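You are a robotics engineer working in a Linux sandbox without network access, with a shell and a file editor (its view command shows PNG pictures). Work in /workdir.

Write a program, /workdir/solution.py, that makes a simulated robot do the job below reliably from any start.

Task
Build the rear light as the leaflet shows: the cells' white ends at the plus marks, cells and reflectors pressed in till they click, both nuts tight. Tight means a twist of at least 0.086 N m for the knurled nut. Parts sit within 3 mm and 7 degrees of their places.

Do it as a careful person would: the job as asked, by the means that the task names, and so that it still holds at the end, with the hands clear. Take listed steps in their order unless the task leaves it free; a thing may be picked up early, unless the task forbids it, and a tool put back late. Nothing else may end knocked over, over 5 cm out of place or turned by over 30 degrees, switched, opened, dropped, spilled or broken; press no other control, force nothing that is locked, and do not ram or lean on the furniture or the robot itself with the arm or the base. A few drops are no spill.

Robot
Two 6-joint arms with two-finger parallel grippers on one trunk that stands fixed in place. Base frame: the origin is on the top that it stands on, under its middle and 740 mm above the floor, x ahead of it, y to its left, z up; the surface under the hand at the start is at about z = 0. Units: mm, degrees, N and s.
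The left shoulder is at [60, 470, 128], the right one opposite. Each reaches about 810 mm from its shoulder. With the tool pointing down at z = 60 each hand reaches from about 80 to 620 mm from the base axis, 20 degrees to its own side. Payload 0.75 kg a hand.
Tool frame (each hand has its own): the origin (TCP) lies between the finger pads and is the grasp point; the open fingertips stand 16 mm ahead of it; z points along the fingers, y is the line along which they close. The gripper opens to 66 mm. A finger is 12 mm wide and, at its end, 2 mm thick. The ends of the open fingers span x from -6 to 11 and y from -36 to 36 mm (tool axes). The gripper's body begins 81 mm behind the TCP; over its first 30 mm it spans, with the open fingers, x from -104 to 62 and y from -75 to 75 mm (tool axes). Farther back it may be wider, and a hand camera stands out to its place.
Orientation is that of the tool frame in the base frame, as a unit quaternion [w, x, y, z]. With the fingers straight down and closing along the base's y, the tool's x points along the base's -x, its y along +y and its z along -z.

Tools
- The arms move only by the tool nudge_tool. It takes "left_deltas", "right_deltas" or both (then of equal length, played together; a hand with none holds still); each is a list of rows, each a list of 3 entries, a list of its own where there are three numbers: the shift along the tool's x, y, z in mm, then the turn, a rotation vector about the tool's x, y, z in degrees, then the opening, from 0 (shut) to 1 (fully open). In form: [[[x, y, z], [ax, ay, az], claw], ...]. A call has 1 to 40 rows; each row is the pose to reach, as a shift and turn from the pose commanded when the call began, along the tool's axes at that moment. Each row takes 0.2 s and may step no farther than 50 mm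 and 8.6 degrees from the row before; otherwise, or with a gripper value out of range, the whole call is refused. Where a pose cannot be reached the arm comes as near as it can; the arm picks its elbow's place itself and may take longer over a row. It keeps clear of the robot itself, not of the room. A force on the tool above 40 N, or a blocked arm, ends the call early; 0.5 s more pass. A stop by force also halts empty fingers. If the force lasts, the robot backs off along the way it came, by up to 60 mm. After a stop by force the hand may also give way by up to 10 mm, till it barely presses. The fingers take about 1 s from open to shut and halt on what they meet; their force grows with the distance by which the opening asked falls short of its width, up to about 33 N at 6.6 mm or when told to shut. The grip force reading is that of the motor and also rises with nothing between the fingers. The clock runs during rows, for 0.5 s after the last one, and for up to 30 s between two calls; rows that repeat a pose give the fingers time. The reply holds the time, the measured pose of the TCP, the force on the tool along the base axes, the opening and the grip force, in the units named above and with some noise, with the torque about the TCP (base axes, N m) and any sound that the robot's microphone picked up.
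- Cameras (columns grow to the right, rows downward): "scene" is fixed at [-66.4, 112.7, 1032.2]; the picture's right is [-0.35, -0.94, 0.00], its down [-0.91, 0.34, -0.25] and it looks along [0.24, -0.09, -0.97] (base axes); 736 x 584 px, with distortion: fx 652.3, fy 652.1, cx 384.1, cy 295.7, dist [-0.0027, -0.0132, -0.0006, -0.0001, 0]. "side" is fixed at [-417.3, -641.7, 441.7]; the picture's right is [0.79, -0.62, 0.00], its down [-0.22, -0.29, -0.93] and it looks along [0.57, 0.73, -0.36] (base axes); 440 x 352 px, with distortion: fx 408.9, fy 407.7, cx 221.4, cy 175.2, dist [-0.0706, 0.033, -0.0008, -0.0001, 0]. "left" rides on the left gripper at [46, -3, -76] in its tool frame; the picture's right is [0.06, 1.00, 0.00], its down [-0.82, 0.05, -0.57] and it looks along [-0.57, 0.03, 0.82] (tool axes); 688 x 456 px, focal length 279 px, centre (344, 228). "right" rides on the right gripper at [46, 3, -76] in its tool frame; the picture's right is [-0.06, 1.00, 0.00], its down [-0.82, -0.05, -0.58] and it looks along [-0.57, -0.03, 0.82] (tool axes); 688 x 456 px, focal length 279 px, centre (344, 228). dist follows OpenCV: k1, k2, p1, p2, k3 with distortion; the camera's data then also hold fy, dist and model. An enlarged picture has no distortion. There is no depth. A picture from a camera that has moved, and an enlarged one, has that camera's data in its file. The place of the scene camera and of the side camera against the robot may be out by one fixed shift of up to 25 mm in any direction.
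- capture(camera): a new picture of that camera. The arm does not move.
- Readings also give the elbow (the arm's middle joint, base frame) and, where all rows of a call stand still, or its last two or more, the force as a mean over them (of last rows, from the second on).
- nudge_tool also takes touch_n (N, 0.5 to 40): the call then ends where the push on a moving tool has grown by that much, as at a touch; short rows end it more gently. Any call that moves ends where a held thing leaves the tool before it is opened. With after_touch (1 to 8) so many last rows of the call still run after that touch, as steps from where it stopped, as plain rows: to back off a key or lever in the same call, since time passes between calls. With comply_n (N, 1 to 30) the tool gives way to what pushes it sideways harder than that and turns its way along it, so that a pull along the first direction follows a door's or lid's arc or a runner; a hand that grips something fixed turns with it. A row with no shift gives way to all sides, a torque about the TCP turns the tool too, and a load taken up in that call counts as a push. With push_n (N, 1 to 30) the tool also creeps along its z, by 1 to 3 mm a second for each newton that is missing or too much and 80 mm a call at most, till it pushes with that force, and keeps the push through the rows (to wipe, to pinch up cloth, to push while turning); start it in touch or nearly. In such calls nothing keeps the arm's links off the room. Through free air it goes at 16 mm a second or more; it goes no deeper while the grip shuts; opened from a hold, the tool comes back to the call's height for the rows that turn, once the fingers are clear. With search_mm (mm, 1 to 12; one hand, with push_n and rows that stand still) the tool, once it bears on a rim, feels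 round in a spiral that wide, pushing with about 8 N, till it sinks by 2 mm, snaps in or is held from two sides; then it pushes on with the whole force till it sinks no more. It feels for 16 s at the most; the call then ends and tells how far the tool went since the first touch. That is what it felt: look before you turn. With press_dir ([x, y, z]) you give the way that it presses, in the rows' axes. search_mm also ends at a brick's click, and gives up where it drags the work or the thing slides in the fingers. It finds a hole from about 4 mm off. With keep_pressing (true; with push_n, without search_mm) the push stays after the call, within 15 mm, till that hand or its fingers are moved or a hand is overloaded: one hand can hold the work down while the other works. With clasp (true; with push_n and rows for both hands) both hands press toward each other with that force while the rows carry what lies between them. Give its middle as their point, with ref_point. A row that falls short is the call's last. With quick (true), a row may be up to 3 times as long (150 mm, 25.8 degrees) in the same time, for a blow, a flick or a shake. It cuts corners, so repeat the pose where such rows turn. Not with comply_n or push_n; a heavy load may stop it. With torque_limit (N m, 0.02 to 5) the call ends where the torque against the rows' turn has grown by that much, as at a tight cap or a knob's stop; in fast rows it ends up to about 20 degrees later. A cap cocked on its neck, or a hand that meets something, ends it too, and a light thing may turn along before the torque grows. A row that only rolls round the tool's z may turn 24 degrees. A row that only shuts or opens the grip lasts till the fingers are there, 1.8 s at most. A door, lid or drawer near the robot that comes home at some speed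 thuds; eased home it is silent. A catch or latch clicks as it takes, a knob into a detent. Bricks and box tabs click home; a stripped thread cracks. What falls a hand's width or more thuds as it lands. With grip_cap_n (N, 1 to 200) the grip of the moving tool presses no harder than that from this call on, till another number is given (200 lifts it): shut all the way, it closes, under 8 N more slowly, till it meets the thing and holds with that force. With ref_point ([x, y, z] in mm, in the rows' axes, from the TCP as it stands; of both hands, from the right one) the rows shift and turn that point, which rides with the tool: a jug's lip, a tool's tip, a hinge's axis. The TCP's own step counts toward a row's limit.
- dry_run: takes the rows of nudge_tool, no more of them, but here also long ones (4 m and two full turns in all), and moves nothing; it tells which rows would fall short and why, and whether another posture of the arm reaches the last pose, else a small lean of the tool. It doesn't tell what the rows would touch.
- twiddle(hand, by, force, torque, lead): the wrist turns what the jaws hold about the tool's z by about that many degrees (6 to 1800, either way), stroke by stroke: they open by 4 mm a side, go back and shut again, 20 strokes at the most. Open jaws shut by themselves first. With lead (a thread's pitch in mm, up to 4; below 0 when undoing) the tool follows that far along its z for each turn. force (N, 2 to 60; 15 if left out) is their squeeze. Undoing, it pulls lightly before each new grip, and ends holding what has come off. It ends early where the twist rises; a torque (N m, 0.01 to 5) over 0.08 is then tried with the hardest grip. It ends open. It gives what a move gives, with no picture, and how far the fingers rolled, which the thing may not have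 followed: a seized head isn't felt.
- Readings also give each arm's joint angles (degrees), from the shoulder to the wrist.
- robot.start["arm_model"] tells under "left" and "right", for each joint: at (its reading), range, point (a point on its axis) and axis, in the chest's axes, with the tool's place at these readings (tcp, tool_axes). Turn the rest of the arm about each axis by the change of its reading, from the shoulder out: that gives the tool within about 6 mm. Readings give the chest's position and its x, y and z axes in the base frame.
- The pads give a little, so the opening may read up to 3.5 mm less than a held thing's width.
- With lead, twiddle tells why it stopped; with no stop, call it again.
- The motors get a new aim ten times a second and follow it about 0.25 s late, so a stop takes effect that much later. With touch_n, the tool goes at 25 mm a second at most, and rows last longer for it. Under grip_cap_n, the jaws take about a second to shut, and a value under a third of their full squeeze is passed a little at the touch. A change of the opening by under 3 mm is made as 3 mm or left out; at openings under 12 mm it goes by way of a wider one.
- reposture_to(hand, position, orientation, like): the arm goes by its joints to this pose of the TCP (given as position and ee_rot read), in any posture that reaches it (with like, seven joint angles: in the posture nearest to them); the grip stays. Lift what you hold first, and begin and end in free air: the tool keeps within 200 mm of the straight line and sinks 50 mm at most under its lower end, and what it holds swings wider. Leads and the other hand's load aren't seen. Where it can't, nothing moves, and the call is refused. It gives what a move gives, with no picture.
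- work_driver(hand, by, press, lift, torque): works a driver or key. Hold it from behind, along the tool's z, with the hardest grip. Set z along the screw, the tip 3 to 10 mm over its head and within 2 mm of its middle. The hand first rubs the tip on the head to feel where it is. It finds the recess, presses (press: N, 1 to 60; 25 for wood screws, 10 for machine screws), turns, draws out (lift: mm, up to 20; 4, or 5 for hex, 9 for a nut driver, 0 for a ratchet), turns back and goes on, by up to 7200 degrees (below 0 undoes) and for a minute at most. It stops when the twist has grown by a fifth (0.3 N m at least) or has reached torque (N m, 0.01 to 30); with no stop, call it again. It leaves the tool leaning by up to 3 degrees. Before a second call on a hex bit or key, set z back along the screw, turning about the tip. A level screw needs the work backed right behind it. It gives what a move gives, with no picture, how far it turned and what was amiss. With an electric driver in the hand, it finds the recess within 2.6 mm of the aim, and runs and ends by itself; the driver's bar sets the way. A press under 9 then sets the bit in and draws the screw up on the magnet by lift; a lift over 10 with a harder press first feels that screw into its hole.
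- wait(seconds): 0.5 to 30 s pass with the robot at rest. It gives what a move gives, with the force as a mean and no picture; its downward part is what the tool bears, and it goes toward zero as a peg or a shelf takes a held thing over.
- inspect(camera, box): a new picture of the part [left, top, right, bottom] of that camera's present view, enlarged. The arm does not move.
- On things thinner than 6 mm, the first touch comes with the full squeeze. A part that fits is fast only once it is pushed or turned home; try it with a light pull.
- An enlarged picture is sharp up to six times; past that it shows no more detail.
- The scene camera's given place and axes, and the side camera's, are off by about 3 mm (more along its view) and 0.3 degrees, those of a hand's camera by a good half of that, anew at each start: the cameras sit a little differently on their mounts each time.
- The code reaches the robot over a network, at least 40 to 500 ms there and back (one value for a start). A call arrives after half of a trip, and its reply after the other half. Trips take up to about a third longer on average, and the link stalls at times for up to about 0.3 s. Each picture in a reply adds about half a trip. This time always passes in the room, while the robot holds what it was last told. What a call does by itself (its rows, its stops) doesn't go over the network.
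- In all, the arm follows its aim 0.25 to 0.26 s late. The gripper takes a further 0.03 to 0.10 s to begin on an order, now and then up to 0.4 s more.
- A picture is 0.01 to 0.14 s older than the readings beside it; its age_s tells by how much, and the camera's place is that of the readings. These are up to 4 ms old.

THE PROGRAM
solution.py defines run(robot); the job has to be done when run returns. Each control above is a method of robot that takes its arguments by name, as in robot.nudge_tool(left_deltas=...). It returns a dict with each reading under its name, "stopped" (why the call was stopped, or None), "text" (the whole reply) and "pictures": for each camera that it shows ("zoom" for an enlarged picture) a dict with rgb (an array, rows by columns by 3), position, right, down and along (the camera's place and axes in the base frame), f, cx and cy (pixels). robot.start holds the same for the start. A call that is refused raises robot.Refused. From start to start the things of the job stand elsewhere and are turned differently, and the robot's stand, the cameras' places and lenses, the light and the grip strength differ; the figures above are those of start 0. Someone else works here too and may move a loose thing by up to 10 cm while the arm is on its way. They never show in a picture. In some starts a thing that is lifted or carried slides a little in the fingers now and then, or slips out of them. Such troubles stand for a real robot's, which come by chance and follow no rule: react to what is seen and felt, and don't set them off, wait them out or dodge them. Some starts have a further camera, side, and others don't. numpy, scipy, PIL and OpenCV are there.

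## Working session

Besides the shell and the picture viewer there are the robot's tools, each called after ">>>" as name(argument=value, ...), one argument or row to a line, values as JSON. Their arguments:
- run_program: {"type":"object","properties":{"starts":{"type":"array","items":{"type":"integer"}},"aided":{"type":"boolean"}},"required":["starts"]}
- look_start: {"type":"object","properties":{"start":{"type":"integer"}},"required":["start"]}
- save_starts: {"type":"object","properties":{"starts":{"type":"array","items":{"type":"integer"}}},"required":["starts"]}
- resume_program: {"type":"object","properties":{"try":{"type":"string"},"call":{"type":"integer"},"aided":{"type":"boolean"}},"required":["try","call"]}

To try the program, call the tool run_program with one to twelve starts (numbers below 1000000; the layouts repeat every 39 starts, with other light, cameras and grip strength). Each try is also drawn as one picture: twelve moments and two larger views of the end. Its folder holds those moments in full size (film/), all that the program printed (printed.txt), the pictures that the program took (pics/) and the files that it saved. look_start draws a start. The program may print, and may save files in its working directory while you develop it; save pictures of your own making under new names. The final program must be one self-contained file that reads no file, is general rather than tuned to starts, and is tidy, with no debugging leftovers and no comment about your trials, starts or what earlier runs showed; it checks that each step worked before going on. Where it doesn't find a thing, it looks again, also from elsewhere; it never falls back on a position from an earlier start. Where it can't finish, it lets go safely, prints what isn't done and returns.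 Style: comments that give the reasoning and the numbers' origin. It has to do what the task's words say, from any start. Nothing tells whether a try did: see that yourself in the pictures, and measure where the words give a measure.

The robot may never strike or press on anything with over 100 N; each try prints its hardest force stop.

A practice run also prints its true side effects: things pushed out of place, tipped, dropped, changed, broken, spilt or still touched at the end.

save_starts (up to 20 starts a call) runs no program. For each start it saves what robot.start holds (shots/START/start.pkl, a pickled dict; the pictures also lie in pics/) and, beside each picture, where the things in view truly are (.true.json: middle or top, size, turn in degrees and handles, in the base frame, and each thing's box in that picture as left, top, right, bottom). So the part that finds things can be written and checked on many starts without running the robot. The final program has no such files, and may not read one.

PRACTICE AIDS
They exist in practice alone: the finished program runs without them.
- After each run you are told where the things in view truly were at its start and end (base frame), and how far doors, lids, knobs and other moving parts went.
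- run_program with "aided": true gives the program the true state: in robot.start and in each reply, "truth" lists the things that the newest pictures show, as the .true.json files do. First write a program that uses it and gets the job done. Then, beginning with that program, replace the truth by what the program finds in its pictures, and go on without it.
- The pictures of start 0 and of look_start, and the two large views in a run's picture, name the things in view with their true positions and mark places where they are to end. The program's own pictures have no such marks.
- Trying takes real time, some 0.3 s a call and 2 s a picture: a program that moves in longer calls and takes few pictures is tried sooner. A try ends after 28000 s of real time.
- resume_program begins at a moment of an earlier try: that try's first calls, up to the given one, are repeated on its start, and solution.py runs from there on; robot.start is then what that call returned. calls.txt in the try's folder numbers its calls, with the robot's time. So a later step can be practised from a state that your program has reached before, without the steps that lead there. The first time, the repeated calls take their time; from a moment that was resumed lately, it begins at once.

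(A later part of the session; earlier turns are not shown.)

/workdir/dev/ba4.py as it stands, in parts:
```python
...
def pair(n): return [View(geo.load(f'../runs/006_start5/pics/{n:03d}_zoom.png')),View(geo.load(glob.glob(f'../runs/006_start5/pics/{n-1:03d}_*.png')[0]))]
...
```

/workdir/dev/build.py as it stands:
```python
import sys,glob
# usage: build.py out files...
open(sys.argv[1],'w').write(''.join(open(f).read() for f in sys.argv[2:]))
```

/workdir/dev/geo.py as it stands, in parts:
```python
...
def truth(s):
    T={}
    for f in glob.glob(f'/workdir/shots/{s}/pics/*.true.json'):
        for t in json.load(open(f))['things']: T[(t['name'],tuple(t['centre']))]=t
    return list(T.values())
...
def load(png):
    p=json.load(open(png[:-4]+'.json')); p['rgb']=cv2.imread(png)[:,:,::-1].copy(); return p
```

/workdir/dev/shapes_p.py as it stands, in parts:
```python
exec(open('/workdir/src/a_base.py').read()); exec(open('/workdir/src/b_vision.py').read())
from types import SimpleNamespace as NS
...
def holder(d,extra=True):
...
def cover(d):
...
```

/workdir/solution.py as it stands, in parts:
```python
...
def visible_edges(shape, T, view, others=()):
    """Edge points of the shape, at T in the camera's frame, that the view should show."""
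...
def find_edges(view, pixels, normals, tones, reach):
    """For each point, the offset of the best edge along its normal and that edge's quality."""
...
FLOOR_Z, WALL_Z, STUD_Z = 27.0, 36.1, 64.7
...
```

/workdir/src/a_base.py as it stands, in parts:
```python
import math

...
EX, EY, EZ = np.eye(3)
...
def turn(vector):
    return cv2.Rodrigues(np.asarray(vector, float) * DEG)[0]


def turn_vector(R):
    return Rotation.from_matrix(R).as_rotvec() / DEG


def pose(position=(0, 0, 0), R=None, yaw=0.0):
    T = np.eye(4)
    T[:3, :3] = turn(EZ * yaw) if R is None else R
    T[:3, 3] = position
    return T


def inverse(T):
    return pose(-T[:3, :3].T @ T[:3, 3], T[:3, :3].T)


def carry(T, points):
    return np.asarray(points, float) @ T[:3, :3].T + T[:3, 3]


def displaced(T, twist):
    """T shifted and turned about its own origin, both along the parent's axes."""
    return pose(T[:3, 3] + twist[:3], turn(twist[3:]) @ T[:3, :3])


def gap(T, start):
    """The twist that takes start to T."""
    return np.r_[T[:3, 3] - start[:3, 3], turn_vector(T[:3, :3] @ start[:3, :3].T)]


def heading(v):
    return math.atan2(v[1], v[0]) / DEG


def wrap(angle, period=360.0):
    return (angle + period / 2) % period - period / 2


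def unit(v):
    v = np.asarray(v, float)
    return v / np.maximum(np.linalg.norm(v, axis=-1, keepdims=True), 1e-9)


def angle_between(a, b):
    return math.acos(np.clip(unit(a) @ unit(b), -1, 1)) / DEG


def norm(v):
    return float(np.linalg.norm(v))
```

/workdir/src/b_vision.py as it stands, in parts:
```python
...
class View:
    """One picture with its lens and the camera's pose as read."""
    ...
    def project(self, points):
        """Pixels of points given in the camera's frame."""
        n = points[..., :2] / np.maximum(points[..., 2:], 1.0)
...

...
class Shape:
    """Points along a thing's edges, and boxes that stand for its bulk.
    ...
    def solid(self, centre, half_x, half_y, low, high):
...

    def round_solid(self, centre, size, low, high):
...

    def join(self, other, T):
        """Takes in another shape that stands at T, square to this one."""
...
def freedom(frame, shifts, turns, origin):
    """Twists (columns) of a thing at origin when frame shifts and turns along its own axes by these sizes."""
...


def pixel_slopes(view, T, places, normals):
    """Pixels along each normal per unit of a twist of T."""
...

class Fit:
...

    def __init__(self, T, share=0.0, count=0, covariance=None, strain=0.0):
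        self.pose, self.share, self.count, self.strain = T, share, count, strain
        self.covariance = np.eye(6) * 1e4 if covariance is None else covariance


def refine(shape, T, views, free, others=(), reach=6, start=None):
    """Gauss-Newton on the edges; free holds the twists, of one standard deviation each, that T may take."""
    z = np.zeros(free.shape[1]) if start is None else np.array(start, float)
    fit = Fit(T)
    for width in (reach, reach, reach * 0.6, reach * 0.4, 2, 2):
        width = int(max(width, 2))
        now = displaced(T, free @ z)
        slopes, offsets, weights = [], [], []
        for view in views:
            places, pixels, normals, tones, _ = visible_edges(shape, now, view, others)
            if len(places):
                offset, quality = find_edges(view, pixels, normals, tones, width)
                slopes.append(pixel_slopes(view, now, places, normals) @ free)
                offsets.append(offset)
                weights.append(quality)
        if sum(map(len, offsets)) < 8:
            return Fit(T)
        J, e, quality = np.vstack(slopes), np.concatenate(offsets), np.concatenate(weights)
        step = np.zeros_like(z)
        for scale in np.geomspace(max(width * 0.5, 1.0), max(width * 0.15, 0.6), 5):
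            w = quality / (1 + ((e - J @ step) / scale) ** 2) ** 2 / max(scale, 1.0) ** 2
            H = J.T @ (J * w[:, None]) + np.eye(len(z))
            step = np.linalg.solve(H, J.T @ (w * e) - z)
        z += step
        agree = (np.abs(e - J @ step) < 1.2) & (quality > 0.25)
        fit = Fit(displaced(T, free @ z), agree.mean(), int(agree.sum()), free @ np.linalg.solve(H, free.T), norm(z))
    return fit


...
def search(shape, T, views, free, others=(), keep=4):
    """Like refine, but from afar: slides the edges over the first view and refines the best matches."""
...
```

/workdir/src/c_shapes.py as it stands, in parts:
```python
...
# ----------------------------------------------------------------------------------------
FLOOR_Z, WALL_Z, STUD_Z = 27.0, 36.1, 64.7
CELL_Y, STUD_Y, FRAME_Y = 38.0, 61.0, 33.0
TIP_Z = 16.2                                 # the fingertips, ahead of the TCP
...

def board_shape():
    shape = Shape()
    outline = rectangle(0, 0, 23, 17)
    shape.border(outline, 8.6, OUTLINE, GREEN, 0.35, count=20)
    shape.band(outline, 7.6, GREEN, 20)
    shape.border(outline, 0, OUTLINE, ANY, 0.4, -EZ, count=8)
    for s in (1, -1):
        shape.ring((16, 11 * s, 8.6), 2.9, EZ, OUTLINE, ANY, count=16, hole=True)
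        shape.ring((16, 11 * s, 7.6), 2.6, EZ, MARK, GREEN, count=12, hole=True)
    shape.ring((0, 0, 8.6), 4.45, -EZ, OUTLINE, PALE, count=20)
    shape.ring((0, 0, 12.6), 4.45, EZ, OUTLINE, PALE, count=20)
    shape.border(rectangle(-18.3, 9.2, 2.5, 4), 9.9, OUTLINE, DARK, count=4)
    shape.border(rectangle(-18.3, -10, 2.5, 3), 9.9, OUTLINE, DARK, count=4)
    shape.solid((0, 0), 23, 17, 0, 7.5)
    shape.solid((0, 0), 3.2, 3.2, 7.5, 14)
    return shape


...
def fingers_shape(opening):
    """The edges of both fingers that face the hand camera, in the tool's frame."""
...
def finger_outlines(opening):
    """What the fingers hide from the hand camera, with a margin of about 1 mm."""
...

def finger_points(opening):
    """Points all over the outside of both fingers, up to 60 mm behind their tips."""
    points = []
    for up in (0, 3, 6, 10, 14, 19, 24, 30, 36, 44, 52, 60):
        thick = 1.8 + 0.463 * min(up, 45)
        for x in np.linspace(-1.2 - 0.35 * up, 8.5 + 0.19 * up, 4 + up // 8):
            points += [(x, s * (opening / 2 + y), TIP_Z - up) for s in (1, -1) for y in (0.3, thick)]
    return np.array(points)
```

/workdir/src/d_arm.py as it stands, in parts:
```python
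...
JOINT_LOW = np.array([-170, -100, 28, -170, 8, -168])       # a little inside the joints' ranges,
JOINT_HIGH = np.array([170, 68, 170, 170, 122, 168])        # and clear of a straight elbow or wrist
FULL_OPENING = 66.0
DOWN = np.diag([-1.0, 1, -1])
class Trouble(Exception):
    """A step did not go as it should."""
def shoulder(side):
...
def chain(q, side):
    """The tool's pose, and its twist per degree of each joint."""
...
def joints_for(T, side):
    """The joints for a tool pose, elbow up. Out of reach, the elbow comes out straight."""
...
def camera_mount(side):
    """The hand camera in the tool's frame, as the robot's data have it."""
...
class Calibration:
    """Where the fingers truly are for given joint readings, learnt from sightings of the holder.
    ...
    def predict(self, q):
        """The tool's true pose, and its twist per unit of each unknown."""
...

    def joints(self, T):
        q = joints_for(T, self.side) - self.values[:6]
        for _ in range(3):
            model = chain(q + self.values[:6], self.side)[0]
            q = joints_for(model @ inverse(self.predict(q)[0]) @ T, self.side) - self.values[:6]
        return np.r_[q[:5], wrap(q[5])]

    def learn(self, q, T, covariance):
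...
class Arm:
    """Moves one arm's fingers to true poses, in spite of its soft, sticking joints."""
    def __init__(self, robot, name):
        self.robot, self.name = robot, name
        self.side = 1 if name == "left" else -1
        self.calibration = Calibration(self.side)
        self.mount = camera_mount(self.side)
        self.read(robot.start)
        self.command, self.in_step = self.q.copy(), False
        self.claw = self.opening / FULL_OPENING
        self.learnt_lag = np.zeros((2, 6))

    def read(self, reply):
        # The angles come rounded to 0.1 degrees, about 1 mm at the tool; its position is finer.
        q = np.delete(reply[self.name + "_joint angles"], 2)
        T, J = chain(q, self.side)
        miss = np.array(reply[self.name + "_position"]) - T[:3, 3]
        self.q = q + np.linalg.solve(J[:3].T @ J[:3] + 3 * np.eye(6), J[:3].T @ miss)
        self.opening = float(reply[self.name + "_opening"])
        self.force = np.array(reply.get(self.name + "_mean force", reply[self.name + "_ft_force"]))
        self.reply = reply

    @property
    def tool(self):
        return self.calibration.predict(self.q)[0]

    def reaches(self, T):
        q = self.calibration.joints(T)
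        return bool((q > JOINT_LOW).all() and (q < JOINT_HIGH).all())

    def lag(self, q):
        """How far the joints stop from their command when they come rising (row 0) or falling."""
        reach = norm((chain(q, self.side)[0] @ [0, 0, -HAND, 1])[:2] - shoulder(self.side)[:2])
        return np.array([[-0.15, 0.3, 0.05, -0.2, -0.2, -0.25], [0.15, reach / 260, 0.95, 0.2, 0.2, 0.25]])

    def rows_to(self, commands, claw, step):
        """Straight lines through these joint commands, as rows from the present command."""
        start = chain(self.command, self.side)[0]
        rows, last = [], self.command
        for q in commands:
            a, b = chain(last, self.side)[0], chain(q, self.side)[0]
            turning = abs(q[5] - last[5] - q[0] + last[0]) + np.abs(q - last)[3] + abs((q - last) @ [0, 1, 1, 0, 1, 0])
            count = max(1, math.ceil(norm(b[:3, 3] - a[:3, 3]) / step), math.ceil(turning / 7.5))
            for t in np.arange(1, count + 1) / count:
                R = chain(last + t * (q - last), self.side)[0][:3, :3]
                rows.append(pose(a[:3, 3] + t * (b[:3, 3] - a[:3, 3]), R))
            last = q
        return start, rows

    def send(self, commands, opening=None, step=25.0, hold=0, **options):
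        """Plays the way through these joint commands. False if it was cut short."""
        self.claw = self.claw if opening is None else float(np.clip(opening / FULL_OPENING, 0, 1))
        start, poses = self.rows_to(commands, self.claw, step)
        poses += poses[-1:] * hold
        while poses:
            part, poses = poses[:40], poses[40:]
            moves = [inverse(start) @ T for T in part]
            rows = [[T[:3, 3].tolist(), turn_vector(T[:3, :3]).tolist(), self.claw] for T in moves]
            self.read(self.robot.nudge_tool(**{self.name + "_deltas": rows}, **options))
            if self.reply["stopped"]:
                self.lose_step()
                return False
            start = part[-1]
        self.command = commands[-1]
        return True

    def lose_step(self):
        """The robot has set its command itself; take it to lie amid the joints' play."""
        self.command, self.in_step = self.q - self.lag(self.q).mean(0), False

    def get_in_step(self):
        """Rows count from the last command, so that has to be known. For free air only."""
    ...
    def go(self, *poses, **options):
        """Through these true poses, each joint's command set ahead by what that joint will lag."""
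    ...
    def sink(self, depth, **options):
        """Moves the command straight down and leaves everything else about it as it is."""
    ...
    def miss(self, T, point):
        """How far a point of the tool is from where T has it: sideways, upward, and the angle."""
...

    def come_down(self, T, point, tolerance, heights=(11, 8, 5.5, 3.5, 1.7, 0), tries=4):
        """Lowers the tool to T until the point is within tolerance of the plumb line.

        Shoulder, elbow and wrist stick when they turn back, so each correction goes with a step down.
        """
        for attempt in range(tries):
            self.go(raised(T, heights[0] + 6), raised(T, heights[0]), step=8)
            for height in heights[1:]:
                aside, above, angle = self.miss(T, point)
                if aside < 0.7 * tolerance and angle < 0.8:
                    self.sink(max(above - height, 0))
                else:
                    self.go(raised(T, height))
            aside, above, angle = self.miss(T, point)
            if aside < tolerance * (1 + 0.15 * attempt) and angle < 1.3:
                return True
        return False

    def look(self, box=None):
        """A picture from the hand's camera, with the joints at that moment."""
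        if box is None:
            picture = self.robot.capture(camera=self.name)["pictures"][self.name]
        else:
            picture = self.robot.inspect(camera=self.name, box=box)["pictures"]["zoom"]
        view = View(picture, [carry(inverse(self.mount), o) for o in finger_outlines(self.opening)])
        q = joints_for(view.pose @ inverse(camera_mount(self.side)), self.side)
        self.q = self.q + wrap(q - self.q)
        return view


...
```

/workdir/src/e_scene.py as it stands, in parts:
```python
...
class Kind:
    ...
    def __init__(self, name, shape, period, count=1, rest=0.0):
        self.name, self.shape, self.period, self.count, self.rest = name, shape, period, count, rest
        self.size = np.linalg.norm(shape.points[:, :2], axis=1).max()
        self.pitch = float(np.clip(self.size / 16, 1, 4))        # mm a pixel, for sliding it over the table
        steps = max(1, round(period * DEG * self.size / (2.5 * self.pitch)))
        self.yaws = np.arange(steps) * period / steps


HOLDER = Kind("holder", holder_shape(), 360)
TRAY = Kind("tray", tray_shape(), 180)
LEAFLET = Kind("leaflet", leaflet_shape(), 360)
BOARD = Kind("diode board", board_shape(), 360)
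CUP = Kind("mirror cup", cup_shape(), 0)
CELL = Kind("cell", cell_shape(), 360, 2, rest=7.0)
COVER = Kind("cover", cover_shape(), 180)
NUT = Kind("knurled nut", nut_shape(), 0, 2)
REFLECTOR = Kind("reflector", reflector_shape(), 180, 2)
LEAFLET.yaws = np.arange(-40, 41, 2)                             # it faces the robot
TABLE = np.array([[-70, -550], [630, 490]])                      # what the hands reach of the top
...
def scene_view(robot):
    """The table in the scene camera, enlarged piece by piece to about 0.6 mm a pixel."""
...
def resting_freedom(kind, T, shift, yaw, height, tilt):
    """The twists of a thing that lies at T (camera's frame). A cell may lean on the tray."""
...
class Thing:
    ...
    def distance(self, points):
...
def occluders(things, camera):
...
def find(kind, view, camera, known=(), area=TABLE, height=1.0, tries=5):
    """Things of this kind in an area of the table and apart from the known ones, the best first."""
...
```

```bash
cd /workdir && python3 - <<'EOF'
s=open('src/b_vision.py').read()
s=s.replace('''    def __init__(self, T, share=0.0, count=0, covariance=None, strain=0.0):
        self.pose, self.share, self.count, self.strain = T, share, count, strain
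        self.covariance = np.eye(6) * 1e4 if covariance is None else covariance
''','''    def __init__(self, T, share=0.0, count=0, strain=0.0, information=0.0):
        self.pose, self.share, self.count, self.strain = T, share, count, strain
        # Neighbouring points err alike, so they count for a quarter each.
        self.covariance = np.linalg.inv(information / 4 + np.eye(6) * 1e-4)
''')
s=s.replace("slopes.append(pixel_slopes(view, now, places, normals) @ free)","slopes.append(pixel_slopes(view, now, places, normals))")
s=s.replace('''        J, e, quality = np.vstack(slopes), np.concatenate(offsets), np.concatenate(weights)
        step = np.zeros_like(z)
''','''        slopes, e, quality = np.vstack(slopes), np.concatenate(offsets), np.concatenate(weights)
        J, step = slopes @ free, np.zeros_like(z)
''')
s=s.replace("int(agree.sum()), free @ np.linalg.solve(H, free.T), norm(z))","int(agree.sum()), norm(z), slopes.T @ (slopes * w[:, None]))")
open('src/b_vision.py','w').write(s)

s=open('src/c_shapes.py').read()
s=s.replace("FLOOR_Z, WALL_Z, STUD_Z = 27.0, 36.1, 64.7","FLOOR_Z, WALL_Z, STUD_Z = 30.5, 36.1, 64.7")
s=s.replace('''def board_shape():''','''def robot_shape():
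    """The mast, which leans backward, and the arms' feet, about the base frame's origin."""
    shape = Shape()
    for size, top in ((52, 42), (44, 62), (34, 95)):
        shape.round_solid((0, 0), size, 0, top)
    for z in range(95, 400, 30):
        shape.solid((-0.35 * (z - 80), 0), 25, 20, z, z + 30)
    for s in (1, -1):
        shape.round_solid((60, 470 * s), 108, 0, 22)
        shape.round_solid((60, 470 * s), 66, 0, 160)
    shape.points = np.zeros((1, 15))
    return shape


def board_shape():''')
s+='''

def body_points():
    """The gripper's body and its camera, by the figures in the robot's description."""
    x, y = np.meshgrid(np.linspace(-104, 62, 8), np.linspace(-75, 75, 7))
    box = [np.c_[x.ravel(), y.ravel(), np.full(x.size, z)] for z in (-81, -115)]
    camera = [(x, y, z) for x, z in ((30, -78), (66, -58), (82, -80)) for y in (-22, 0, 22)]
    return np.vstack(box + [camera])
'''
open('src/c_shapes.py','w').write(s)

s=open('src/d_arm.py').read()
s=s.replace('''    def rows_to(self, commands, claw, step):
        """Straight lines through these joint commands, as rows from the present command."""
        start = chain(self.command, self.side)[0]
        rows, last = [], self.command
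        for q in commands:
            a, b = chain(last, self.side)[0], chain(q, self.side)[0]
            turning = abs(q[5] - last[5] - q[0] + last[0]) + np.abs(q - last)[3] + abs((q - last) @ [0, 1, 1, 0, 1, 0])
            count = max(1, math.ceil(norm(b[:3, 3] - a[:3, 3]) / step), math.ceil(turning / 7.5))
            for t in np.arange(1, count + 1) / count:
                R = chain(last + t * (q - last), self.side)[0][:3, :3]
                rows.append(pose(a[:3, 3] + t * (b[:3, 3] - a[:3, 3]), R))
            last = q
        return start, rows
''','''    def way_through(self, commands, step, turn_step=7.5):
        """Poses on straight lines through these joint commands. The tool turns as the joints do."""
        poses, last = [], self.command
        for q in commands:
            a, b = chain(last, self.side)[0], chain(q, self.side)[0]
            turning = np.abs([[-1, 0, 0, 0, 0, 1], [0, 0, 0, 1, 0, 0], [0, 1, 1, 0, 1, 0]] @ (q - last)).sum()
            count = max(1, math.ceil(norm(b[:3, 3] - a[:3, 3]) / step), math.ceil(turning / turn_step))
            for t in np.arange(1, count + 1) / count:
                R = chain(last + t * (q - last), self.side)[0][:3, :3]
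                poses.append(pose(a[:3, 3] + t * (b[:3, 3] - a[:3, 3]), R))
            last = q
        return poses

    def rows(self, start, poses):
        moves = [inverse(start) @ T for T in poses]
        return {self.name + "_deltas": [[T[:3, 3].tolist(), turn_vector(T[:3, :3]).tolist(), self.claw] for T in moves]}

    def allows(self, *poses):
        """Whether the robot, which keeps clear of itself, would go to the last of these poses."""
        way = self.way_through([self.calibration.joints(T) for T in poses], 150, 30)
        reply = self.robot.dry_run(**self.rows(chain(self.command, self.side)[0], way))
        return "every row is in reach" in reply["text"]
''')
s=s.replace('''        start, poses = self.rows_to(commands, self.claw, step)
''','''        start, poses = chain(self.command, self.side)[0], self.way_through(commands, step)
''')
s=s.replace('''            moves = [inverse(start) @ T for T in part]
            rows = [[T[:3, 3].tolist(), turn_vector(T[:3, :3]).tolist(), self.claw] for T in moves]
            self.read(self.robot.nudge_tool(**{self.name + "_deltas": rows}, **options))
''','''            self.read(self.robot.nudge_tool(**self.rows(start, part), **options))
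''')
s=s.replace('''    def lose_step(self):''','''    def set_fingers(self, opening, **options):
        return self.send([self.command], opening, **options)

    def lose_step(self):''')
s=s.replace('''    def reaches(self, T):
        q = self.calibration.joints(T)
        return bool((q > JOINT_LOW).all() and (q < JOINT_HIGH).all())
''','''    @property
    def camera(self):
        return self.tool @ self.mount

    def effort(self, T):
        """0 for a comfortable pose, more near a straight elbow or the wrist's stop, infinite out of reach."""
        q = self.calibration.joints(T, rounds=1)
        if (q < JOINT_LOW).any() or (q > JOINT_HIGH).any():
            return math.inf
        return max(0, 52 - q[2]) * 0.25 + max(0, abs(q[5]) - 135) * 0.05

    def within_reach(self, T):
        """T, drawn toward the shoulder as far as the elbow needs."""
        toward = np.r_[unit(shoulder(self.side)[:2] - T[:2, 3]), 0, 0, 0, 0]
        for _ in range(30):
            if self.calibration.joints(T, rounds=1)[2] > JOINT_LOW[2]:
                break
            T = displaced(T, toward * 6)
        return T
''')
s=s.replace('''    def joints(self, T):
        q = joints_for(T, self.side) - self.values[:6]
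        for _ in range(3):''','''    def joints(self, T, rounds=3):
        q = joints_for(T, self.side) - self.values[:6]
        for _ in range(rounds):''')
i=s.index("    def look(self")
s=s[:i]+'''    def look(self, points=None):
        """A picture from the hand's camera, enlarged to show these points (camera's frame) if any."""
        if points is None:
            picture = self.robot.capture(camera=self.name)["pictures"][self.name]
        else:
            pixels, size = self.lens.project(points), self.lens.size
            share = np.clip(((np.ptp(pixels, axis=0) + 50) / size).max(), 0.36, 1)
            corner = np.clip((pixels.min(0) + pixels.max(0) - share * size) / 2, 0, size * (1 - share))
            box = [int(v) for v in (*corner, *(corner + share * size))]
            picture = self.robot.inspect(camera=self.name, box=box)["pictures"]["zoom"]
        view = View(picture, [carry(inverse(self.mount), o) for o in finger_outlines(self.opening)])
        self.q = self.q + wrap(joints_for(view.pose @ inverse(camera_mount(self.side)), self.side) - self.q)
        return view

    def find_mount(self):
        """The camera sits a little off its place; the edges of the open fingers tell how."""
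        self.lens = View(self.robot.capture(camera=self.name)["pictures"][self.name])
        seen = inverse(camera_mount(self.side))
        free = freedom(np.eye(4), (1.5, 1.5, 2), (0.15, 0.15, 0.15), seen[:3, 3])
        fit = search(fingers_shape(self.opening), seen, [self.lens], free)
        if fit.share > 0.6:
            self.mount = inverse(fit.pose)
        return fit.share > 0.6

    def sight(self, view, shape, T, play=None, others=()):
        """Fits a shape that is expected at T and learns from it where the arm is. play holds the twists
        (camera's frame) by which the thing itself may be off. Gives the fit."""
        tool, J = self.calibration.predict(self.q)
        camera = tool @ self.mount
        seen = inverse(camera) @ T
        effect = -freedom(inverse(camera) @ pose(tool[:3, 3]), (1, 1, 1), (1, 1, 1), seen[:3, 3])
        doubt = np.linalg.cholesky(J @ self.calibration.covariance @ J.T + 4 * Calibration.FLOOR)
        play = np.zeros((6, 1)) if play is None else play
        fit = search(shape, seen, [view], np.c_[effect @ doubt, play], others)
        if fit.share > 0.45 and fit.count > 30:
            back = np.linalg.inv(effect)
            self.calibration.learn(self.q.copy(), displaced(tool, back @ gap(fit.pose, seen)),
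                                   back @ (fit.covariance + play @ play.T) @ back.T)
        return fit


def raised(T, height):
    return displaced(T, [0, 0, height, 0, 0, 0])
'''
open('src/d_arm.py','w').write(s)
EOF
cat > src/f_plan.py <<'EOF'


# ----------------------------------------------------------------------------------------
# Planning: how to take a part so that it can be put in, clear of everything else.
# ----------------------------------------------------------------------------------------
class Grip:
    """A part is held across one of its axes (None: any), where it has this width, with the fingertips
    at this height in its frame and this squeeze. It meets its seat at the height entry above it."""

    def __init__(self, across, width, tips, squeeze, entry, slides=(0,), lifts=(0,)):
        self.across, self.width, self.tips, self.squeeze, self.entry = across, width, tips, squeeze, entry
        self.slides, self.lifts = slides, lifts      # other places for the fingers, along them and upward


# The tips stay 1.5 mm off the table, and 1.5 mm over the 2.5 mm frames on the cover.
GRIPS = {
    BOARD: Grip(EY, 34, 1.5, 20, 9.5, (0, 6, -6, 12, -12), (0, 2.5)),
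    CUP: Grip(None, 24, 1.8, 12, 5.5, (0,), (0, 3, 5.5)),
    CELL: Grip(EY, 14, -4, 33, 10, (0, 4, -4, 8, -8), (0, 2)),
    COVER: Grip(EX, 58, 3, 33, STUD_Z - WALL_Z, (0, 8, -8, 16, -16), (0, 5, 10.5)),
    NUT: Grip(None, 18, 4, 15, 9.5, (0,), (0, 3)),
    REFLECTOR: Grip(EX, 44, 3.7, 33, 2.5, (0, 4, -4), (0, 2)),
}
BODY = body_points()


def clearance(T, openings, things):
    """The least room round the fingers at these openings; the gripper's body needs 8 mm more."""
    fingers, body = carry(T, np.vstack([finger_points(o) for o in openings])), carry(T, BODY)
    room = 10.0
    for thing in things:
        away = thing.distance(T[None, :3, 3])[0]
        if away < 130:
            room = min(room, thing.distance(fingers).min())
        if away < 200:
            room = min(room, thing.distance(body).min() - 8)
    return room


def tightness(room):
    return math.inf if room < 0.4 else 3.0 * max(0, 3 - room) ** 2


def grasps(part):
    """(cost, tool pose) for the ways to close the fingers on the part, the plainest first."""
    grip, found = GRIPS[part.kind], []
    turns = np.arange(0, 360, 15) if grip.across is None else heading(grip.across) + np.array([-90, 90])
    for yaw, lean, slide, lift in itertools.product(turns, (0, 8, -8, 16, -16, 24, -24, 32, -32), grip.slides, grip.lifts):
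        R = turn(EZ * yaw) @ DOWN @ turn(EY * lean)
        # A nut goes on the axis that the wrist rolls about, all else a little nearer the pads' middle.
        touch = np.array([0 if part.kind is NUT else 2, 0, TIP_Z - 4])
        corners = np.array([[-1.2, 0, TIP_Z], [8.5, 0, TIP_Z]]) @ R.T
        place = np.r_[(turn(EZ * yaw) @ EX * slide - R @ touch)[:2], grip.tips + lift - corners[:, 2].min()]
        T = part.pose @ pose(place, R)
        cost = 0.15 * abs(lean) + 0.1 * angle_between(T[:3, 2], -EZ) + 0.3 * abs(slide) + 0.6 * lift
        found.append((cost, T))
    return sorted(found, key=lambda pair: pair[0])


def alike(kind):
    """Turns that leave the part looking the same."""
    if kind is CELL:
        return [pose(R=turn(EX * roll)) for roll in range(-20, 21, 4)]
    return [pose(yaw=yaw) for yaw in np.arange(0, 360, kind.period or 15)]


def best_placing(arm, kind, held, seat, things):
    """(cost, tool pose) to bring a part, at held in the tool's frame, to its seat."""
    best, width = (math.inf, None), GRIPS[kind].width
    options = []
    for twin in alike(kind):
        T = seat @ twin @ inverse(held)
        turning = abs(wrap(heading(T[:3, 1]) - heading(arm.tool[:3, 1])))
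        options.append((arm.effort(T) + 0.15 * angle_between(T[:3, 2], -EZ) + 0.002 * turning, T))
    for cost, T in sorted(options, key=lambda pair: pair[0]):
        if cost < best[0] and arm.effort(raised(T, max(25, STUD_Z + 12 - seat[2, 3]))) < math.inf:
            cost += tightness(clearance(T, [width + 4], things))
            best = min(best, (cost, T), key=lambda pair: pair[0])
    return best


class Plan:
    def __init__(self, cost=math.inf, arm=None, grasp=None, opening=None):
        self.cost, self.arm, self.grasp, self.opening = cost, arm, grasp, opening


def best_grasp(arms, part, things, seat=None, barred=lambda arm, T: False):
    """The cheapest way to take the part, and to put it on its seat too if one is given."""
    best, width, placings = Plan(), GRIPS[part.kind].width, {}
    for base, T in grasps(part):
        if base >= best.cost:
            break
        for arm in arms:
            cost = base + arm.effort(T)
            if cost >= best.cost or arm.effort(raised(T, 35)) == math.inf or barred(arm, T):
                continue
            if carry(T, finger_points(width))[:, 2].min() < 0.8:
                continue
            # 5 mm of air on each side of the part where there is room for it, else 2.5.
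            extra, opening = min((tightness(clearance(T, [width, o], things)) + 0.4 * (width + 10 - o), o)
                                 for o in (min(width + 10, FULL_OPENING), width + 5))
            cost += extra
            if seat is not None and cost < best.cost:
                held = inverse(T) @ part.pose
                if part.kind is NUT and angle_between(held[:3, 2], -EZ) > 1:
                    continue
                key = arm.name, tuple(np.round(held[:3, 2:] if part.kind.period == 0 else held[:3], 2).ravel())
                if key not in placings:
                    placings[key] = best_placing(arm, part.kind, held, seat, things)[0]
                cost += placings[key]
            if cost < best.cost:
                best = Plan(cost, arm, T, opening)
    return best
EOF
sed -i 's/^import math$/import functools\nimport itertools\nimport math/' src/a_base.py
sed -i 's/^def finger_points(opening):/@functools.cache\ndef finger_points(opening):/' src/c_shapes.py
sed -i 's/^LEAFLET.yaws = /ROBOT = Kind("robot", robot_shape(), 0)\nLEAFLET.yaws = /' src/e_scene.py
cat > dev/pl0.py <<'EOF'
import glob,sys,geo,pickle,time,json
for f in sorted(glob.glob('/workdir/src/[a-f]*.py')): exec(open(f).read())
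np.set_printoptions(linewidth=200,suppress=True,precision=1)
for s in (0,3,8): 
    print([ (t['name'],t['centre'],t['yaw'],t['tilt']) for t in geo.truth(s) if 'cell' in t['name'] or 'board' in t['name'] or 'leaf' in t['name']])
EOF
cd dev; python3 pl0.py
```

```text
[('diode board', [143.0, 176.0, 7.0], 149.0, 0), ('battery cell', [423.0, 218.0, 7.0], -178.0, 0), ('battery cell', [322.0, 277.0, 13.0], -100.0, 0), ('rear light leaflet', [588.0, 78.0, 133.0], -95.0, 0)]
[('diode board', [346.0, 37.0, 7.0], -55.0, 0), ('battery cell', [298.0, 227.0, 13.0], -37.0, 20), ('battery cell', [386.0, 124.0, 7.0], -172.0, 0), ('rear light leaflet', [606.0, -26.0, 133.0], -90.0, 0)]
[('diode board', [412.0, 199.0, 7.0], -35.0, 0), ('battery cell', [262.0, 196.0, 10.0], 85.0, 7), ('battery cell', [413.0, 83.0, 7.0], 37.0, 0), ('rear light leaflet', [585.0, 52.0, 133.0], -90.0, 0)]
```

```bash
cd /workdir && python3 - <<'EOF'
s=open('src/d_arm.py').read()
i=s.index("    def come_down"); j=s.index("    def look(self")
s=s[:i]+'''    def come_down(self, T, point, tolerance, tries=5):
        """Lowers the tool through free air to T, till the point is within tolerance of the plumb line.

        The joints stick when they turn back, so each correction goes with a step down.
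        """
        for attempt in range(tries):
            self.go(raised(T, 15), raised(T, 10), step=8)
            for height in (7.5, 5, 2.5, 0):
                aside, above, angle = self.miss(T, point)
                if aside < 0.7 * tolerance and angle < 0.8:
                    self.sink(above, step=5)
                    break
                self.go(raised(T, height))
            aside, above, angle = self.miss(T, point)
            if aside < tolerance * (1 + 0.15 * attempt) and angle < 1.3 and abs(above) < 1.8:
                return True
        return False

'''+s[j:]
open('src/d_arm.py','w').write(s)
EOF
cat > src/g_job.py <<'EOF'


# ----------------------------------------------------------------------------------------
# The job. The world's frame is the scene camera's, set down so that the holder stands at z = 0.
# ----------------------------------------------------------------------------------------
PARTS = (COVER, BOARD, REFLECTOR, CELL, NUT, CUP)        # the large ones first: they hide look-alikes
FOUND = 0.6                                              # the least quality of a true match


def hand_pose(x, y, z, yaw=0.0):
    return pose((x, y, z), turn(EZ * yaw) @ DOWN)


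def at_height(T, z):
    return raised(T, z - T[2, 3])


def laid_down(kind, T):
    """T without the tilt and height that the thing cannot have on the table."""
    if kind is CELL and T[2, 3] > kind.rest + 1.5:
        across = unit(np.cross(EZ, T[:3, 0]))
        return pose(T[:3, 3], np.c_[T[:3, 0], across, np.cross(T[:3, 0], across)])
    return pose((*T[:2, 3], kind.rest), yaw=heading(T[:3, 0]))


class Job:
    def __init__(self, robot):
        self.robot = robot
        self.arms = [Arm(robot, "left"), Arm(robot, "right")]
        self.holder, self.fixed, self.loose = None, [Thing(ROBOT, pose())], []
        self.scene_camera, self.busy = None, None

    @property
    def things(self):
        return self.fixed + self.loose

    def apart_from(self, part):
        return [thing for thing in self.things if thing is not part]

    # ---- Moving about -------------------------------------------------------------------

    def in_lane(self, T):
        """T, moved along x to where the hand can turn clear of mast, arm's foot and leaflet."""
        T = T.copy()
        T[0, 3] = max(T[0, 3], 170 + 0.6 * np.clip(abs(T[1, 3]) - 300, 0, 150))
        for thing in self.fixed:
            while thing.kind is LEAFLET and thing.distance(T[None, :3, 3] + 81 * EZ)[0] < 135:
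                T[0, 3] -= 5
        return T

    def travel(self, arm, T, opening=None):
        """Up as far as the things under the way need, across, and down to T."""
        if not arm.in_step:
            arm.get_in_step()
        way = [arm.tool, T]
        if norm(gap(*way)[:2]) > 40 or norm(gap(*way)[3:]) > 20:
            way[1:1] = [self.in_lane(P) for P in way]
        line = np.vstack([np.linspace(a[:3, 3], b[:3, 3], 40) for a, b in zip(way, way[1:])]) * [1, 1, 0]
        width, under = 60, TIP_Z
        if arm.load:
            points = carry(arm.held, arm.load.kind.shape.points[:, :3])
            width = max(width, arm.load.kind.size + 20)
            under = max(under, *(-(points @ P[2, :3]).min() for P in way))
        top = max([thing.kind.top + thing.pose[2, 3] for thing in self.things
                   if thing.kind not in (ROBOT, LEAFLET) and thing.distance(line).min() < width], default=0)
        cruise = top + under + 12
        if way[0][2, 3] < cruise - 5:
            arm.go(arm.within_reach(at_height(way[0], cruise)), step=15)
        level = [arm.within_reach(at_height(P, max(cruise, min(way[0][2, 3], T[2, 3])))) for P in way[1:]]
        arm.go(*level, opening=opening)
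        if abs(level[-1][2, 3] - T[2, 3]) > 1:
            arm.go(T, step=15)

    def park(self, arm):
        """To the arm's own side, out of the other's way and of the scene camera's view."""
        arm.get_in_step()
        arm.go(arm.within_reach(at_height(arm.tool, max(arm.tool[2, 3], 130))))
        arm.go(self.in_lane(arm.tool), hand_pose(300, 420 * arm.side, 250), hand_pose(306, 642 * arm.side, 250),
               opening=FULL_OPENING)

    def use(self, arm):
        """Only one arm at a time is over the table."""
        if self.busy not in (None, arm):
            self.park(self.busy)
        self.busy = arm
        if arm and not arm.calibration.sightings:
            self.calibrate(arm)

    # ---- Looking ------------------------------------------------------------------------

    def survey(self):
        """Finds the holder, the tray, the leaflet and the parts in the scene camera."""
        view = scene_view(self.robot)
        camera = view.pose
        found = find(HOLDER, view, camera, area=np.array([[60, -200], [440, 200]]), height=15, tries=2)
        if not found or found[0].quality < FOUND:
            raise Trouble("the holder is not to be seen")
        self.holder = found[0]
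        level = pose((*self.holder.pose[:2, 3], 0), yaw=heading(self.holder.pose[:3, 0]))
        self.scene_camera = camera = raised(camera, -self.holder.pose[2, 3])
        self.holder.pose = level
        self.fixed.append(self.holder)
        for kind in (LEAFLET, *PARTS, TRAY):
            for thing in find(kind, view, camera, self.things)[:kind.count]:
                if thing.quality > FOUND:
                    thing.pose = laid_down(kind, thing.pose)
                    (self.loose if kind in PARTS else self.fixed).append(thing)

    def sight_holder(self, arm, view=None):
        others = [(arm.load.kind.shape, inverse(arm.mount) @ arm.held)] if arm.load else []
        return arm.sight(view or arm.look(), HOLDER.shape, self.holder.pose, others=others)

    def calibrate(self, arm):
        """Looks at the holder with the wrist turned four ways: that tells the joints' errors apart."""
        x, y = self.holder.pose[:2, 3]
        for z, yaw, side in ((170, 0, 20), (115, 70, 0), (110, -90, 30), (120, -180, 0), (105, 0, -25)):
            self.travel(arm, arm.within_reach(hand_pose(x, y + side * arm.side, z, yaw * arm.side)), FULL_OPENING)
            if not arm.calibration.sightings:
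                arm.find_mount()
            self.sight_holder(arm)
        if len(arm.calibration.sightings) < 3:
            raise Trouble(f"the {arm.name} hand's camera does not make out the holder")

    def measure(self, arm, part):
        """A close look at a loose part under the hand. False if it is not there."""
        kind = part.kind
        for shift in (3.0, 0.7):
            seen = inverse(arm.camera) @ part.pose
            view = arm.look(None if shift > 1 else carry(seen, kind.shape.points[:, :3]))
            play = resting_freedom(kind, seen, 3, 3, 0.7, 0.5)
            fit = arm.sight(view, kind.shape, part.pose, play, occluders(self.apart_from(part), arm.camera))
            if fit.share < 0.5 or fit.count < 25:
                return False
            part.pose = laid_down(kind, arm.camera @ fit.pose)
        return True

    def check_hand(self, arm):
        """Measures where the part sits in the fingers."""
        kind = arm.load.kind
        seen = inverse(arm.mount) @ arm.held
        view = arm.look(carry(seen, kind.shape.points[:, :3]))
        pads = inverse(arm.mount) @ pose((2, 0, TIP_Z - 4))
        fit = search(kind.shape, seen, [view], freedom(pads, (1.5, 0.4, 1.5), (1, 4, 1), seen[:3, 3]))
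        if fit.share < 0.45 or fit.count < 20:
            return False
        arm.held = arm.mount @ fit.pose
        return True

    # ---- Taking and putting -------------------------------------------------------------

    def take(self, part, seat):
        grip = GRIPS[part.kind]
        plan = best_grasp(self.arms, part, self.apart_from(part), seat)
        arm = plan.arm
        if arm is None:
            raise Trouble("no grasp")
        self.use(arm)
        self.travel(arm, arm.within_reach(raised(plan.grasp, 60)), FULL_OPENING)
        if not self.measure(arm, part):
            raise Trouble("not there")
        plan = best_grasp([arm], part, self.apart_from(part), seat)
        above = part.kind.top + part.pose[2, 3] + 4 - carry(plan.grasp, finger_points(plan.opening))[:, 2].min()
        self.travel(arm, raised(plan.grasp, above + 15), plan.opening)
        arm.come_down(raised(plan.grasp, above), TIP_Z * EZ, 1.0)
        arm.sink(arm.miss(plan.grasp, TIP_Z * EZ)[1], step=5)
        arm.set_fingers(0, grip_cap_n=grip.squeeze)
        arm.load, arm.held = part, inverse(arm.tool) @ part.pose
        self.loose.remove(part)
        arm.sink(-25, step=6)
        self.check_hand(arm)
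        return arm

    def bring(self, arm, seat, tolerance=0.5):
        """Carries the held part to just over where it meets its seat. Gives the tool's pose at the seat."""
        kind = arm.load.kind
        entry = GRIPS[kind].entry + 2
        T = best_placing(arm, kind, arm.held, seat, self.things)[1]
        self.travel(arm, raised(T, entry + 15))
        self.check_hand(arm)
        self.sight_holder(arm)
        T = best_placing(arm, kind, arm.held, seat, self.things)[1]
        arm.come_down(raised(T, entry), arm.held[:3, 3], tolerance)
        return T

    def let_go(self, arm):
        part, arm.load = arm.load, None
        part.pose = arm.tool @ arm.held
        arm.set_fingers(GRIPS[part.kind].width + 5)
        arm.sink(-25, step=5)
        return part

    def seated(self, arm, part, seat):
        """Looks where the part lies against its seat; gives the twist from the seat."""
        kind = part.kind
        self.travel(arm, arm.within_reach(at_height(arm.tool, STUD_Z + 30)), FULL_OPENING)
        view = arm.look()
        self.sight_holder(arm, view)
        seen = inverse(arm.camera) @ part.pose
        view = arm.look(carry(seen, kind.shape.points[:, :3]))
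        free = freedom(seen, (1.5, 1.5, 2), (3 * (kind is not CELL), 3, 3 * (kind.period > 0)), seen[:3, 3])
        fit = search(kind.shape, seen, [view], free, occluders([self.holder], arm.camera))
        part.pose = arm.camera @ fit.pose
        return fit

    def seat(self, x, y, z):
        return self.holder.pose @ pose((x, y, z))
EOF
python3 - <<'EOF'
s=open('/workdir/src/d_arm.py').read()
s=s.replace('''        self.learnt_lag = np.zeros((2, 6))
''','''        self.learnt_lag = np.zeros((2, 6))
        self.load = self.held = self.lens = None     # what the fingers hold, and its pose in the tool's frame
''')
open('/workdir/src/d_arm.py','w').write(s)
s=open('/workdir/src/e_scene.py').read()
s=s.replace('''        self.pitch = float''','''        self.top = max(centre[2] + half[2] for centre, half in shape.boxes)
        self.pitch = float''')
open('/workdir/src/e_scene.py','w').write(s)
EOF
cat > dev/dbg.py <<'EOF'


# ---------------- development only ----------------
import pickle, time
np.set_printoptions(linewidth=200, suppress=True, precision=2)
DBG = dict(n=0, save=True, verbose=1, fits=[])
def overlay(shape, T, view, others=()):
    img = (255 * (view.rgb[:, :, ::-1] / 255.) ** .7).astype(np.uint8)
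    img[view.clear == 0, 2] = np.maximum(img[view.clear == 0, 2], 60)
    places, pixels, normals, tones, _ = visible_edges(shape, T, view, others)
    if len(places):
        o, q = find_edges(view, pixels, normals, tones, 2)
        for p, a, b in zip(pixels, o, q):
            cv2.circle(img, tuple(np.round(p * 8).astype(int)), 8, (0, 255, 0) if abs(a) < 1.2 and b > .25 else (255, 0, 255), -1, cv2.LINE_AA, 3)
    return img
_search = search
def search(shape, T, views, free, others=(), keep=4):
    fit = _search(shape, T, views, free, others, keep)
    import inspect as _i
    who = _i.stack(0)[1].function
    if who != "find":
        name = next((k.name.split()[-1] for k in (HOLDER, *PARTS) if k.shape is shape), "other")
        DBG["n"] += 1
        if DBG["verbose"]: print(f"   [{DBG['n']}] {who} {name} share {fit.share:.2f} n {fit.count} strain {fit.strain:.1f} moved {gap(fit.pose, T)}")
        if DBG["save"]:
            img = overlay(shape, fit.pose, views[0], others)
            cv2.putText(img, f"{DBG['n']} {who} {name} {fit.share:.2f}", (4, 30), 0, .6, (0, 255, 255), 1)
            cv2.imwrite(f"fit{DBG['n']:03d}.jpg", img)
            DBG["fits"].append((DBG["n"], who, name, fit.pose, fit.share, views[0].f, views[0].centre, views[0].pose, views[0].clear.sum(), DBG.get("opening")))
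    return fit
_read = Arm.read
def read(self, reply):
    _read(self, reply); DBG["opening"] = self.opening; DBG["t"] = reply.get("time"); DBG["calls"] = DBG.get("calls", 0) + 1
    extra = [l for l in reply.get("text", "").split("\n") if l and not l.startswith(("left_", "right_", "time", "chest"))]
    if reply is not self.robot.start and (extra or reply.get("stopped")): print("   t", reply["time"], "REPLY", reply.get("stopped"), "|", " / ".join(extra)[:400])
Arm.read = read
_come = Arm.come_down
def come_down(self, T, point, tolerance, tries=5):
    n = DBG["calls"]; ok = _come(self, T, point, tolerance, tries)
    print(f"   come_down {ok} calls {DBG['calls'] - n} miss", np.array(self.miss(T, point)))
    return ok
Arm.come_down = come_down
def rel(job, T):
    g = inverse(job.holder.pose) @ T
    return np.r_[g[:3, 3], turn_vector(g[:3, :3])]
EOF
cat > dev/x1.py <<'EOF'

def press_steps(job, arm, T, depths):
    for d in depths:
        a, above, ang = arm.miss(T, arm.held[:3, 3])
        arm.sink(d, step=3, hold=2)
        print(f"   sink {d:.1f}: part", rel(job, arm.tool @ arm.held), "F", arm.force, "open", arm.opening)
def run(robot):
    job = Job(robot)
    for arm in job.arms: job.park(arm)
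    job.survey()
    for t in job.things: print(t.kind.name, t.pose[:3, 3], round(heading(t.pose[:3, 0])), round(t.quality, 2))
    for kind, seat in ((BOARD, job.seat(0, 0, FLOOR_Z)), (CUP, job.seat(0, 0, FLOOR_Z + 8.6))):
        part = next(t for t in job.loose if t.kind is kind)
        arm = job.take(part, seat)
        print("held", arm.name, arm.held[:3, 3], turn_vector(arm.held[:3, :3] @ DOWN), arm.opening, "cal", arm.calibration.values)
        T = job.bring(arm, seat)
        print("   part", rel(job, arm.tool @ arm.held), "F", arm.force)
        press_steps(job, arm, T, (4, 3, 3, 2, 2, 2) if kind is BOARD else (3, 3, 2, 2))
        job.let_go(arm)
        job.seated(arm, part, seat)
        print("seated", rel(job, part.pose))
        HOLDER.shape.join(kind.shape, inverse(job.holder.pose) @ part.pose)
    pickle.dump(DBG["fits"], open("fits.pkl", "wb"))
EOF
cat > b.sh <<'EOF'
#!/bin/sh
cd /workdir && python3 dev/build.py solution.py src/[a-z]_*.py "$@" && python3 -c "exec(open('solution.py').read())"
EOF
chmod +x b.sh; ./b.sh dev/dbg.py dev/x1.py
```

```text
(no output)
```

>>> run_program(
  starts=[0],
)

```text
start 0: the program ran to its end; ended at 182 s after 110 calls; force stops 0; side effects: none; picture: runs/015_start0/film.png
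truly, at the start (base frame, mm): diode board middle [143.0, 176.0, 7.0], turned 149.0 degrees; mirror cup middle [107.0, 268.0, 5.0], turned -118.0 degrees; light cover middle [378.0, 87.0, 11.0], turned -110.0 degrees; battery cell middle [423.0, 218.0, 7.0], turned -178.0 degrees; prism reflector middle [72.0, -161.0, 5.0], turned -44.0 degrees; knurled nut middle [140.0, -108.0, 6.0], turned 95.0 degrees; battery cell middle [322.0, 277.0, 13.0], turned -100.0 degrees; prism reflector middle [75.0, -329.0, 5.0], turned 42.0 degrees; knurled nut middle [256.0, -170.0, 6.0], turned 80.0 degrees; rear light leaflet middle [588.0, 78.0, 133.0], turned -95.0 degrees
truly, at the end (base frame, mm): diode board middle [260.0, 61.0, 37.0], turned -93.0 degrees; mirror cup middle [260.0, 61.0, 44.0], turned -115.0 degrees; light cover middle [378.0, 87.0, 11.0], turned -110.0 degrees; battery cell middle [423.0, 218.0, 7.0], turned -178.0 degrees; prism reflector middle [72.0, -161.0, 5.0], turned -44.0 degrees; knurled nut middle [140.0, -108.0, 6.0], turned 95.0 degrees; battery cell middle [322.0, 277.0, 13.0], turned -100.0 degrees; prism reflector middle [75.0, -329.0, 5.0], turned 42.0 degrees; knurled nut middle [256.0, -170.0, 6.0], turned 80.0 degrees; rear light leaflet middle [588.0, 78.0, 133.0], turned -95.0 degrees
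 [ 0.45 -0.08  0.08] 23.3 cal [-0.2   0.26  0.02  0.95 -0.99 -3.25 -4.59 -1.81 -0.16 -0.    0.05 -0.15  0.11 -0.03 -0.08 -0.14]
   t 157.7 REPLY None | left joints allow a turn about the tool's z of: [250.0, -90.0]
   t 161.2 REPLY None | left joints allow a turn about the tool's z of: [240.0, -100.0]
   t 162.4 REPLY None | left joints allow a turn about the tool's z of: [240.0, -100.0]
   [17] check_hand cup share 0.44 n 21 strain 2.3 moved [ 0.78 -1.31 -0.44  5.17  0.18  0.01]
   [18] sight holder share 0.90 n 306 strain 0.8 moved [ 0.07 -0.31 -0.04  0.04  0.01  0.03]
   t 164.9 REPLY None | left joints allow a turn about the tool's z of: [240.0, -100.0]
   t 165.8 REPLY None | left joints allow a turn about the tool's z of: [240.0, -100.0]
   t 166.8 REPLY None | left joints allow a turn about the tool's z of: [240.0, -100.0]
   t 167.8 REPLY None | left joints allow a turn about the tool's z of: [240.0, -100.0]
   t 168.8 REPLY None | left joints allow a turn about the tool's z of: [240.0, -100.0]
   come_down True calls 5 miss [0.49 0.12 0.42]
   part [ 0.32  0.37 46.72 -0.11 -0.08  0.4 ] F [0.  1.  3.4]
   t 170.2 REPLY None | left joints allow a turn about the tool's z of: [240.0, -100.0]
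   sink 3.0: part [ 0.73  0.23 43.59  0.03 -0.11  0.46] F [ 0.5  -0.81  4.38] open 23.3
   t 171.6 REPLY None | left joints allow a turn about the tool's z of: [240.0, -100.0]
   sink 3.0: part [ 0.83  0.46 40.02 -0.07 -0.17  0.58] F [ 0.73 -1.65  4.31] open 23.3
   t 172.9 REPLY None | left joints allow a turn about the tool's z of: [240.0, -100.0]
   sink 2.0: part [ 0.86  0.21 38.4  -0.07 -0.17  0.57] F [ 0.78 -1.15  4.43] open 23.3
   t 174.3 REPLY None | left joints allow a turn about the tool's z of: [240.0, -100.0]
   sink 2.0: part [ 0.85 -0.16 37.32 -0.08 -0.16  0.45] F [-0.12 -0.05  7.8 ] open 23.3
   t 175.5 REPLY None | left joints allow a turn about the tool's z of: [240.0, -100.0]
   t 177.2 REPLY None | left joints allow a turn about the tool's z of: [240.0, -100.0]
   t 178.4 REPLY None | left joints allow a turn about the tool's z of: [240.0, -100.0]
   t 179.9 REPLY None | left joints allow a turn about the tool's z of: [240.0, -100.0]
   t 180.9 REPLY None | left joints allow a turn about the tool's z of: [240.0, -100.0]
   [19] sight holder share 0.84 n 438 strain 0.8 moved [ 0.32 -0.15 -0.    0.01  0.04  0.03]
   [20] seated cup share 1.00 n 70 strain 1.4 moved [ 1.89 -0.46 -0.85 -0.05  0.03  0.02]
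seated [-0.13  1.75 37.9  -0.04 -0.2   0.45]
```

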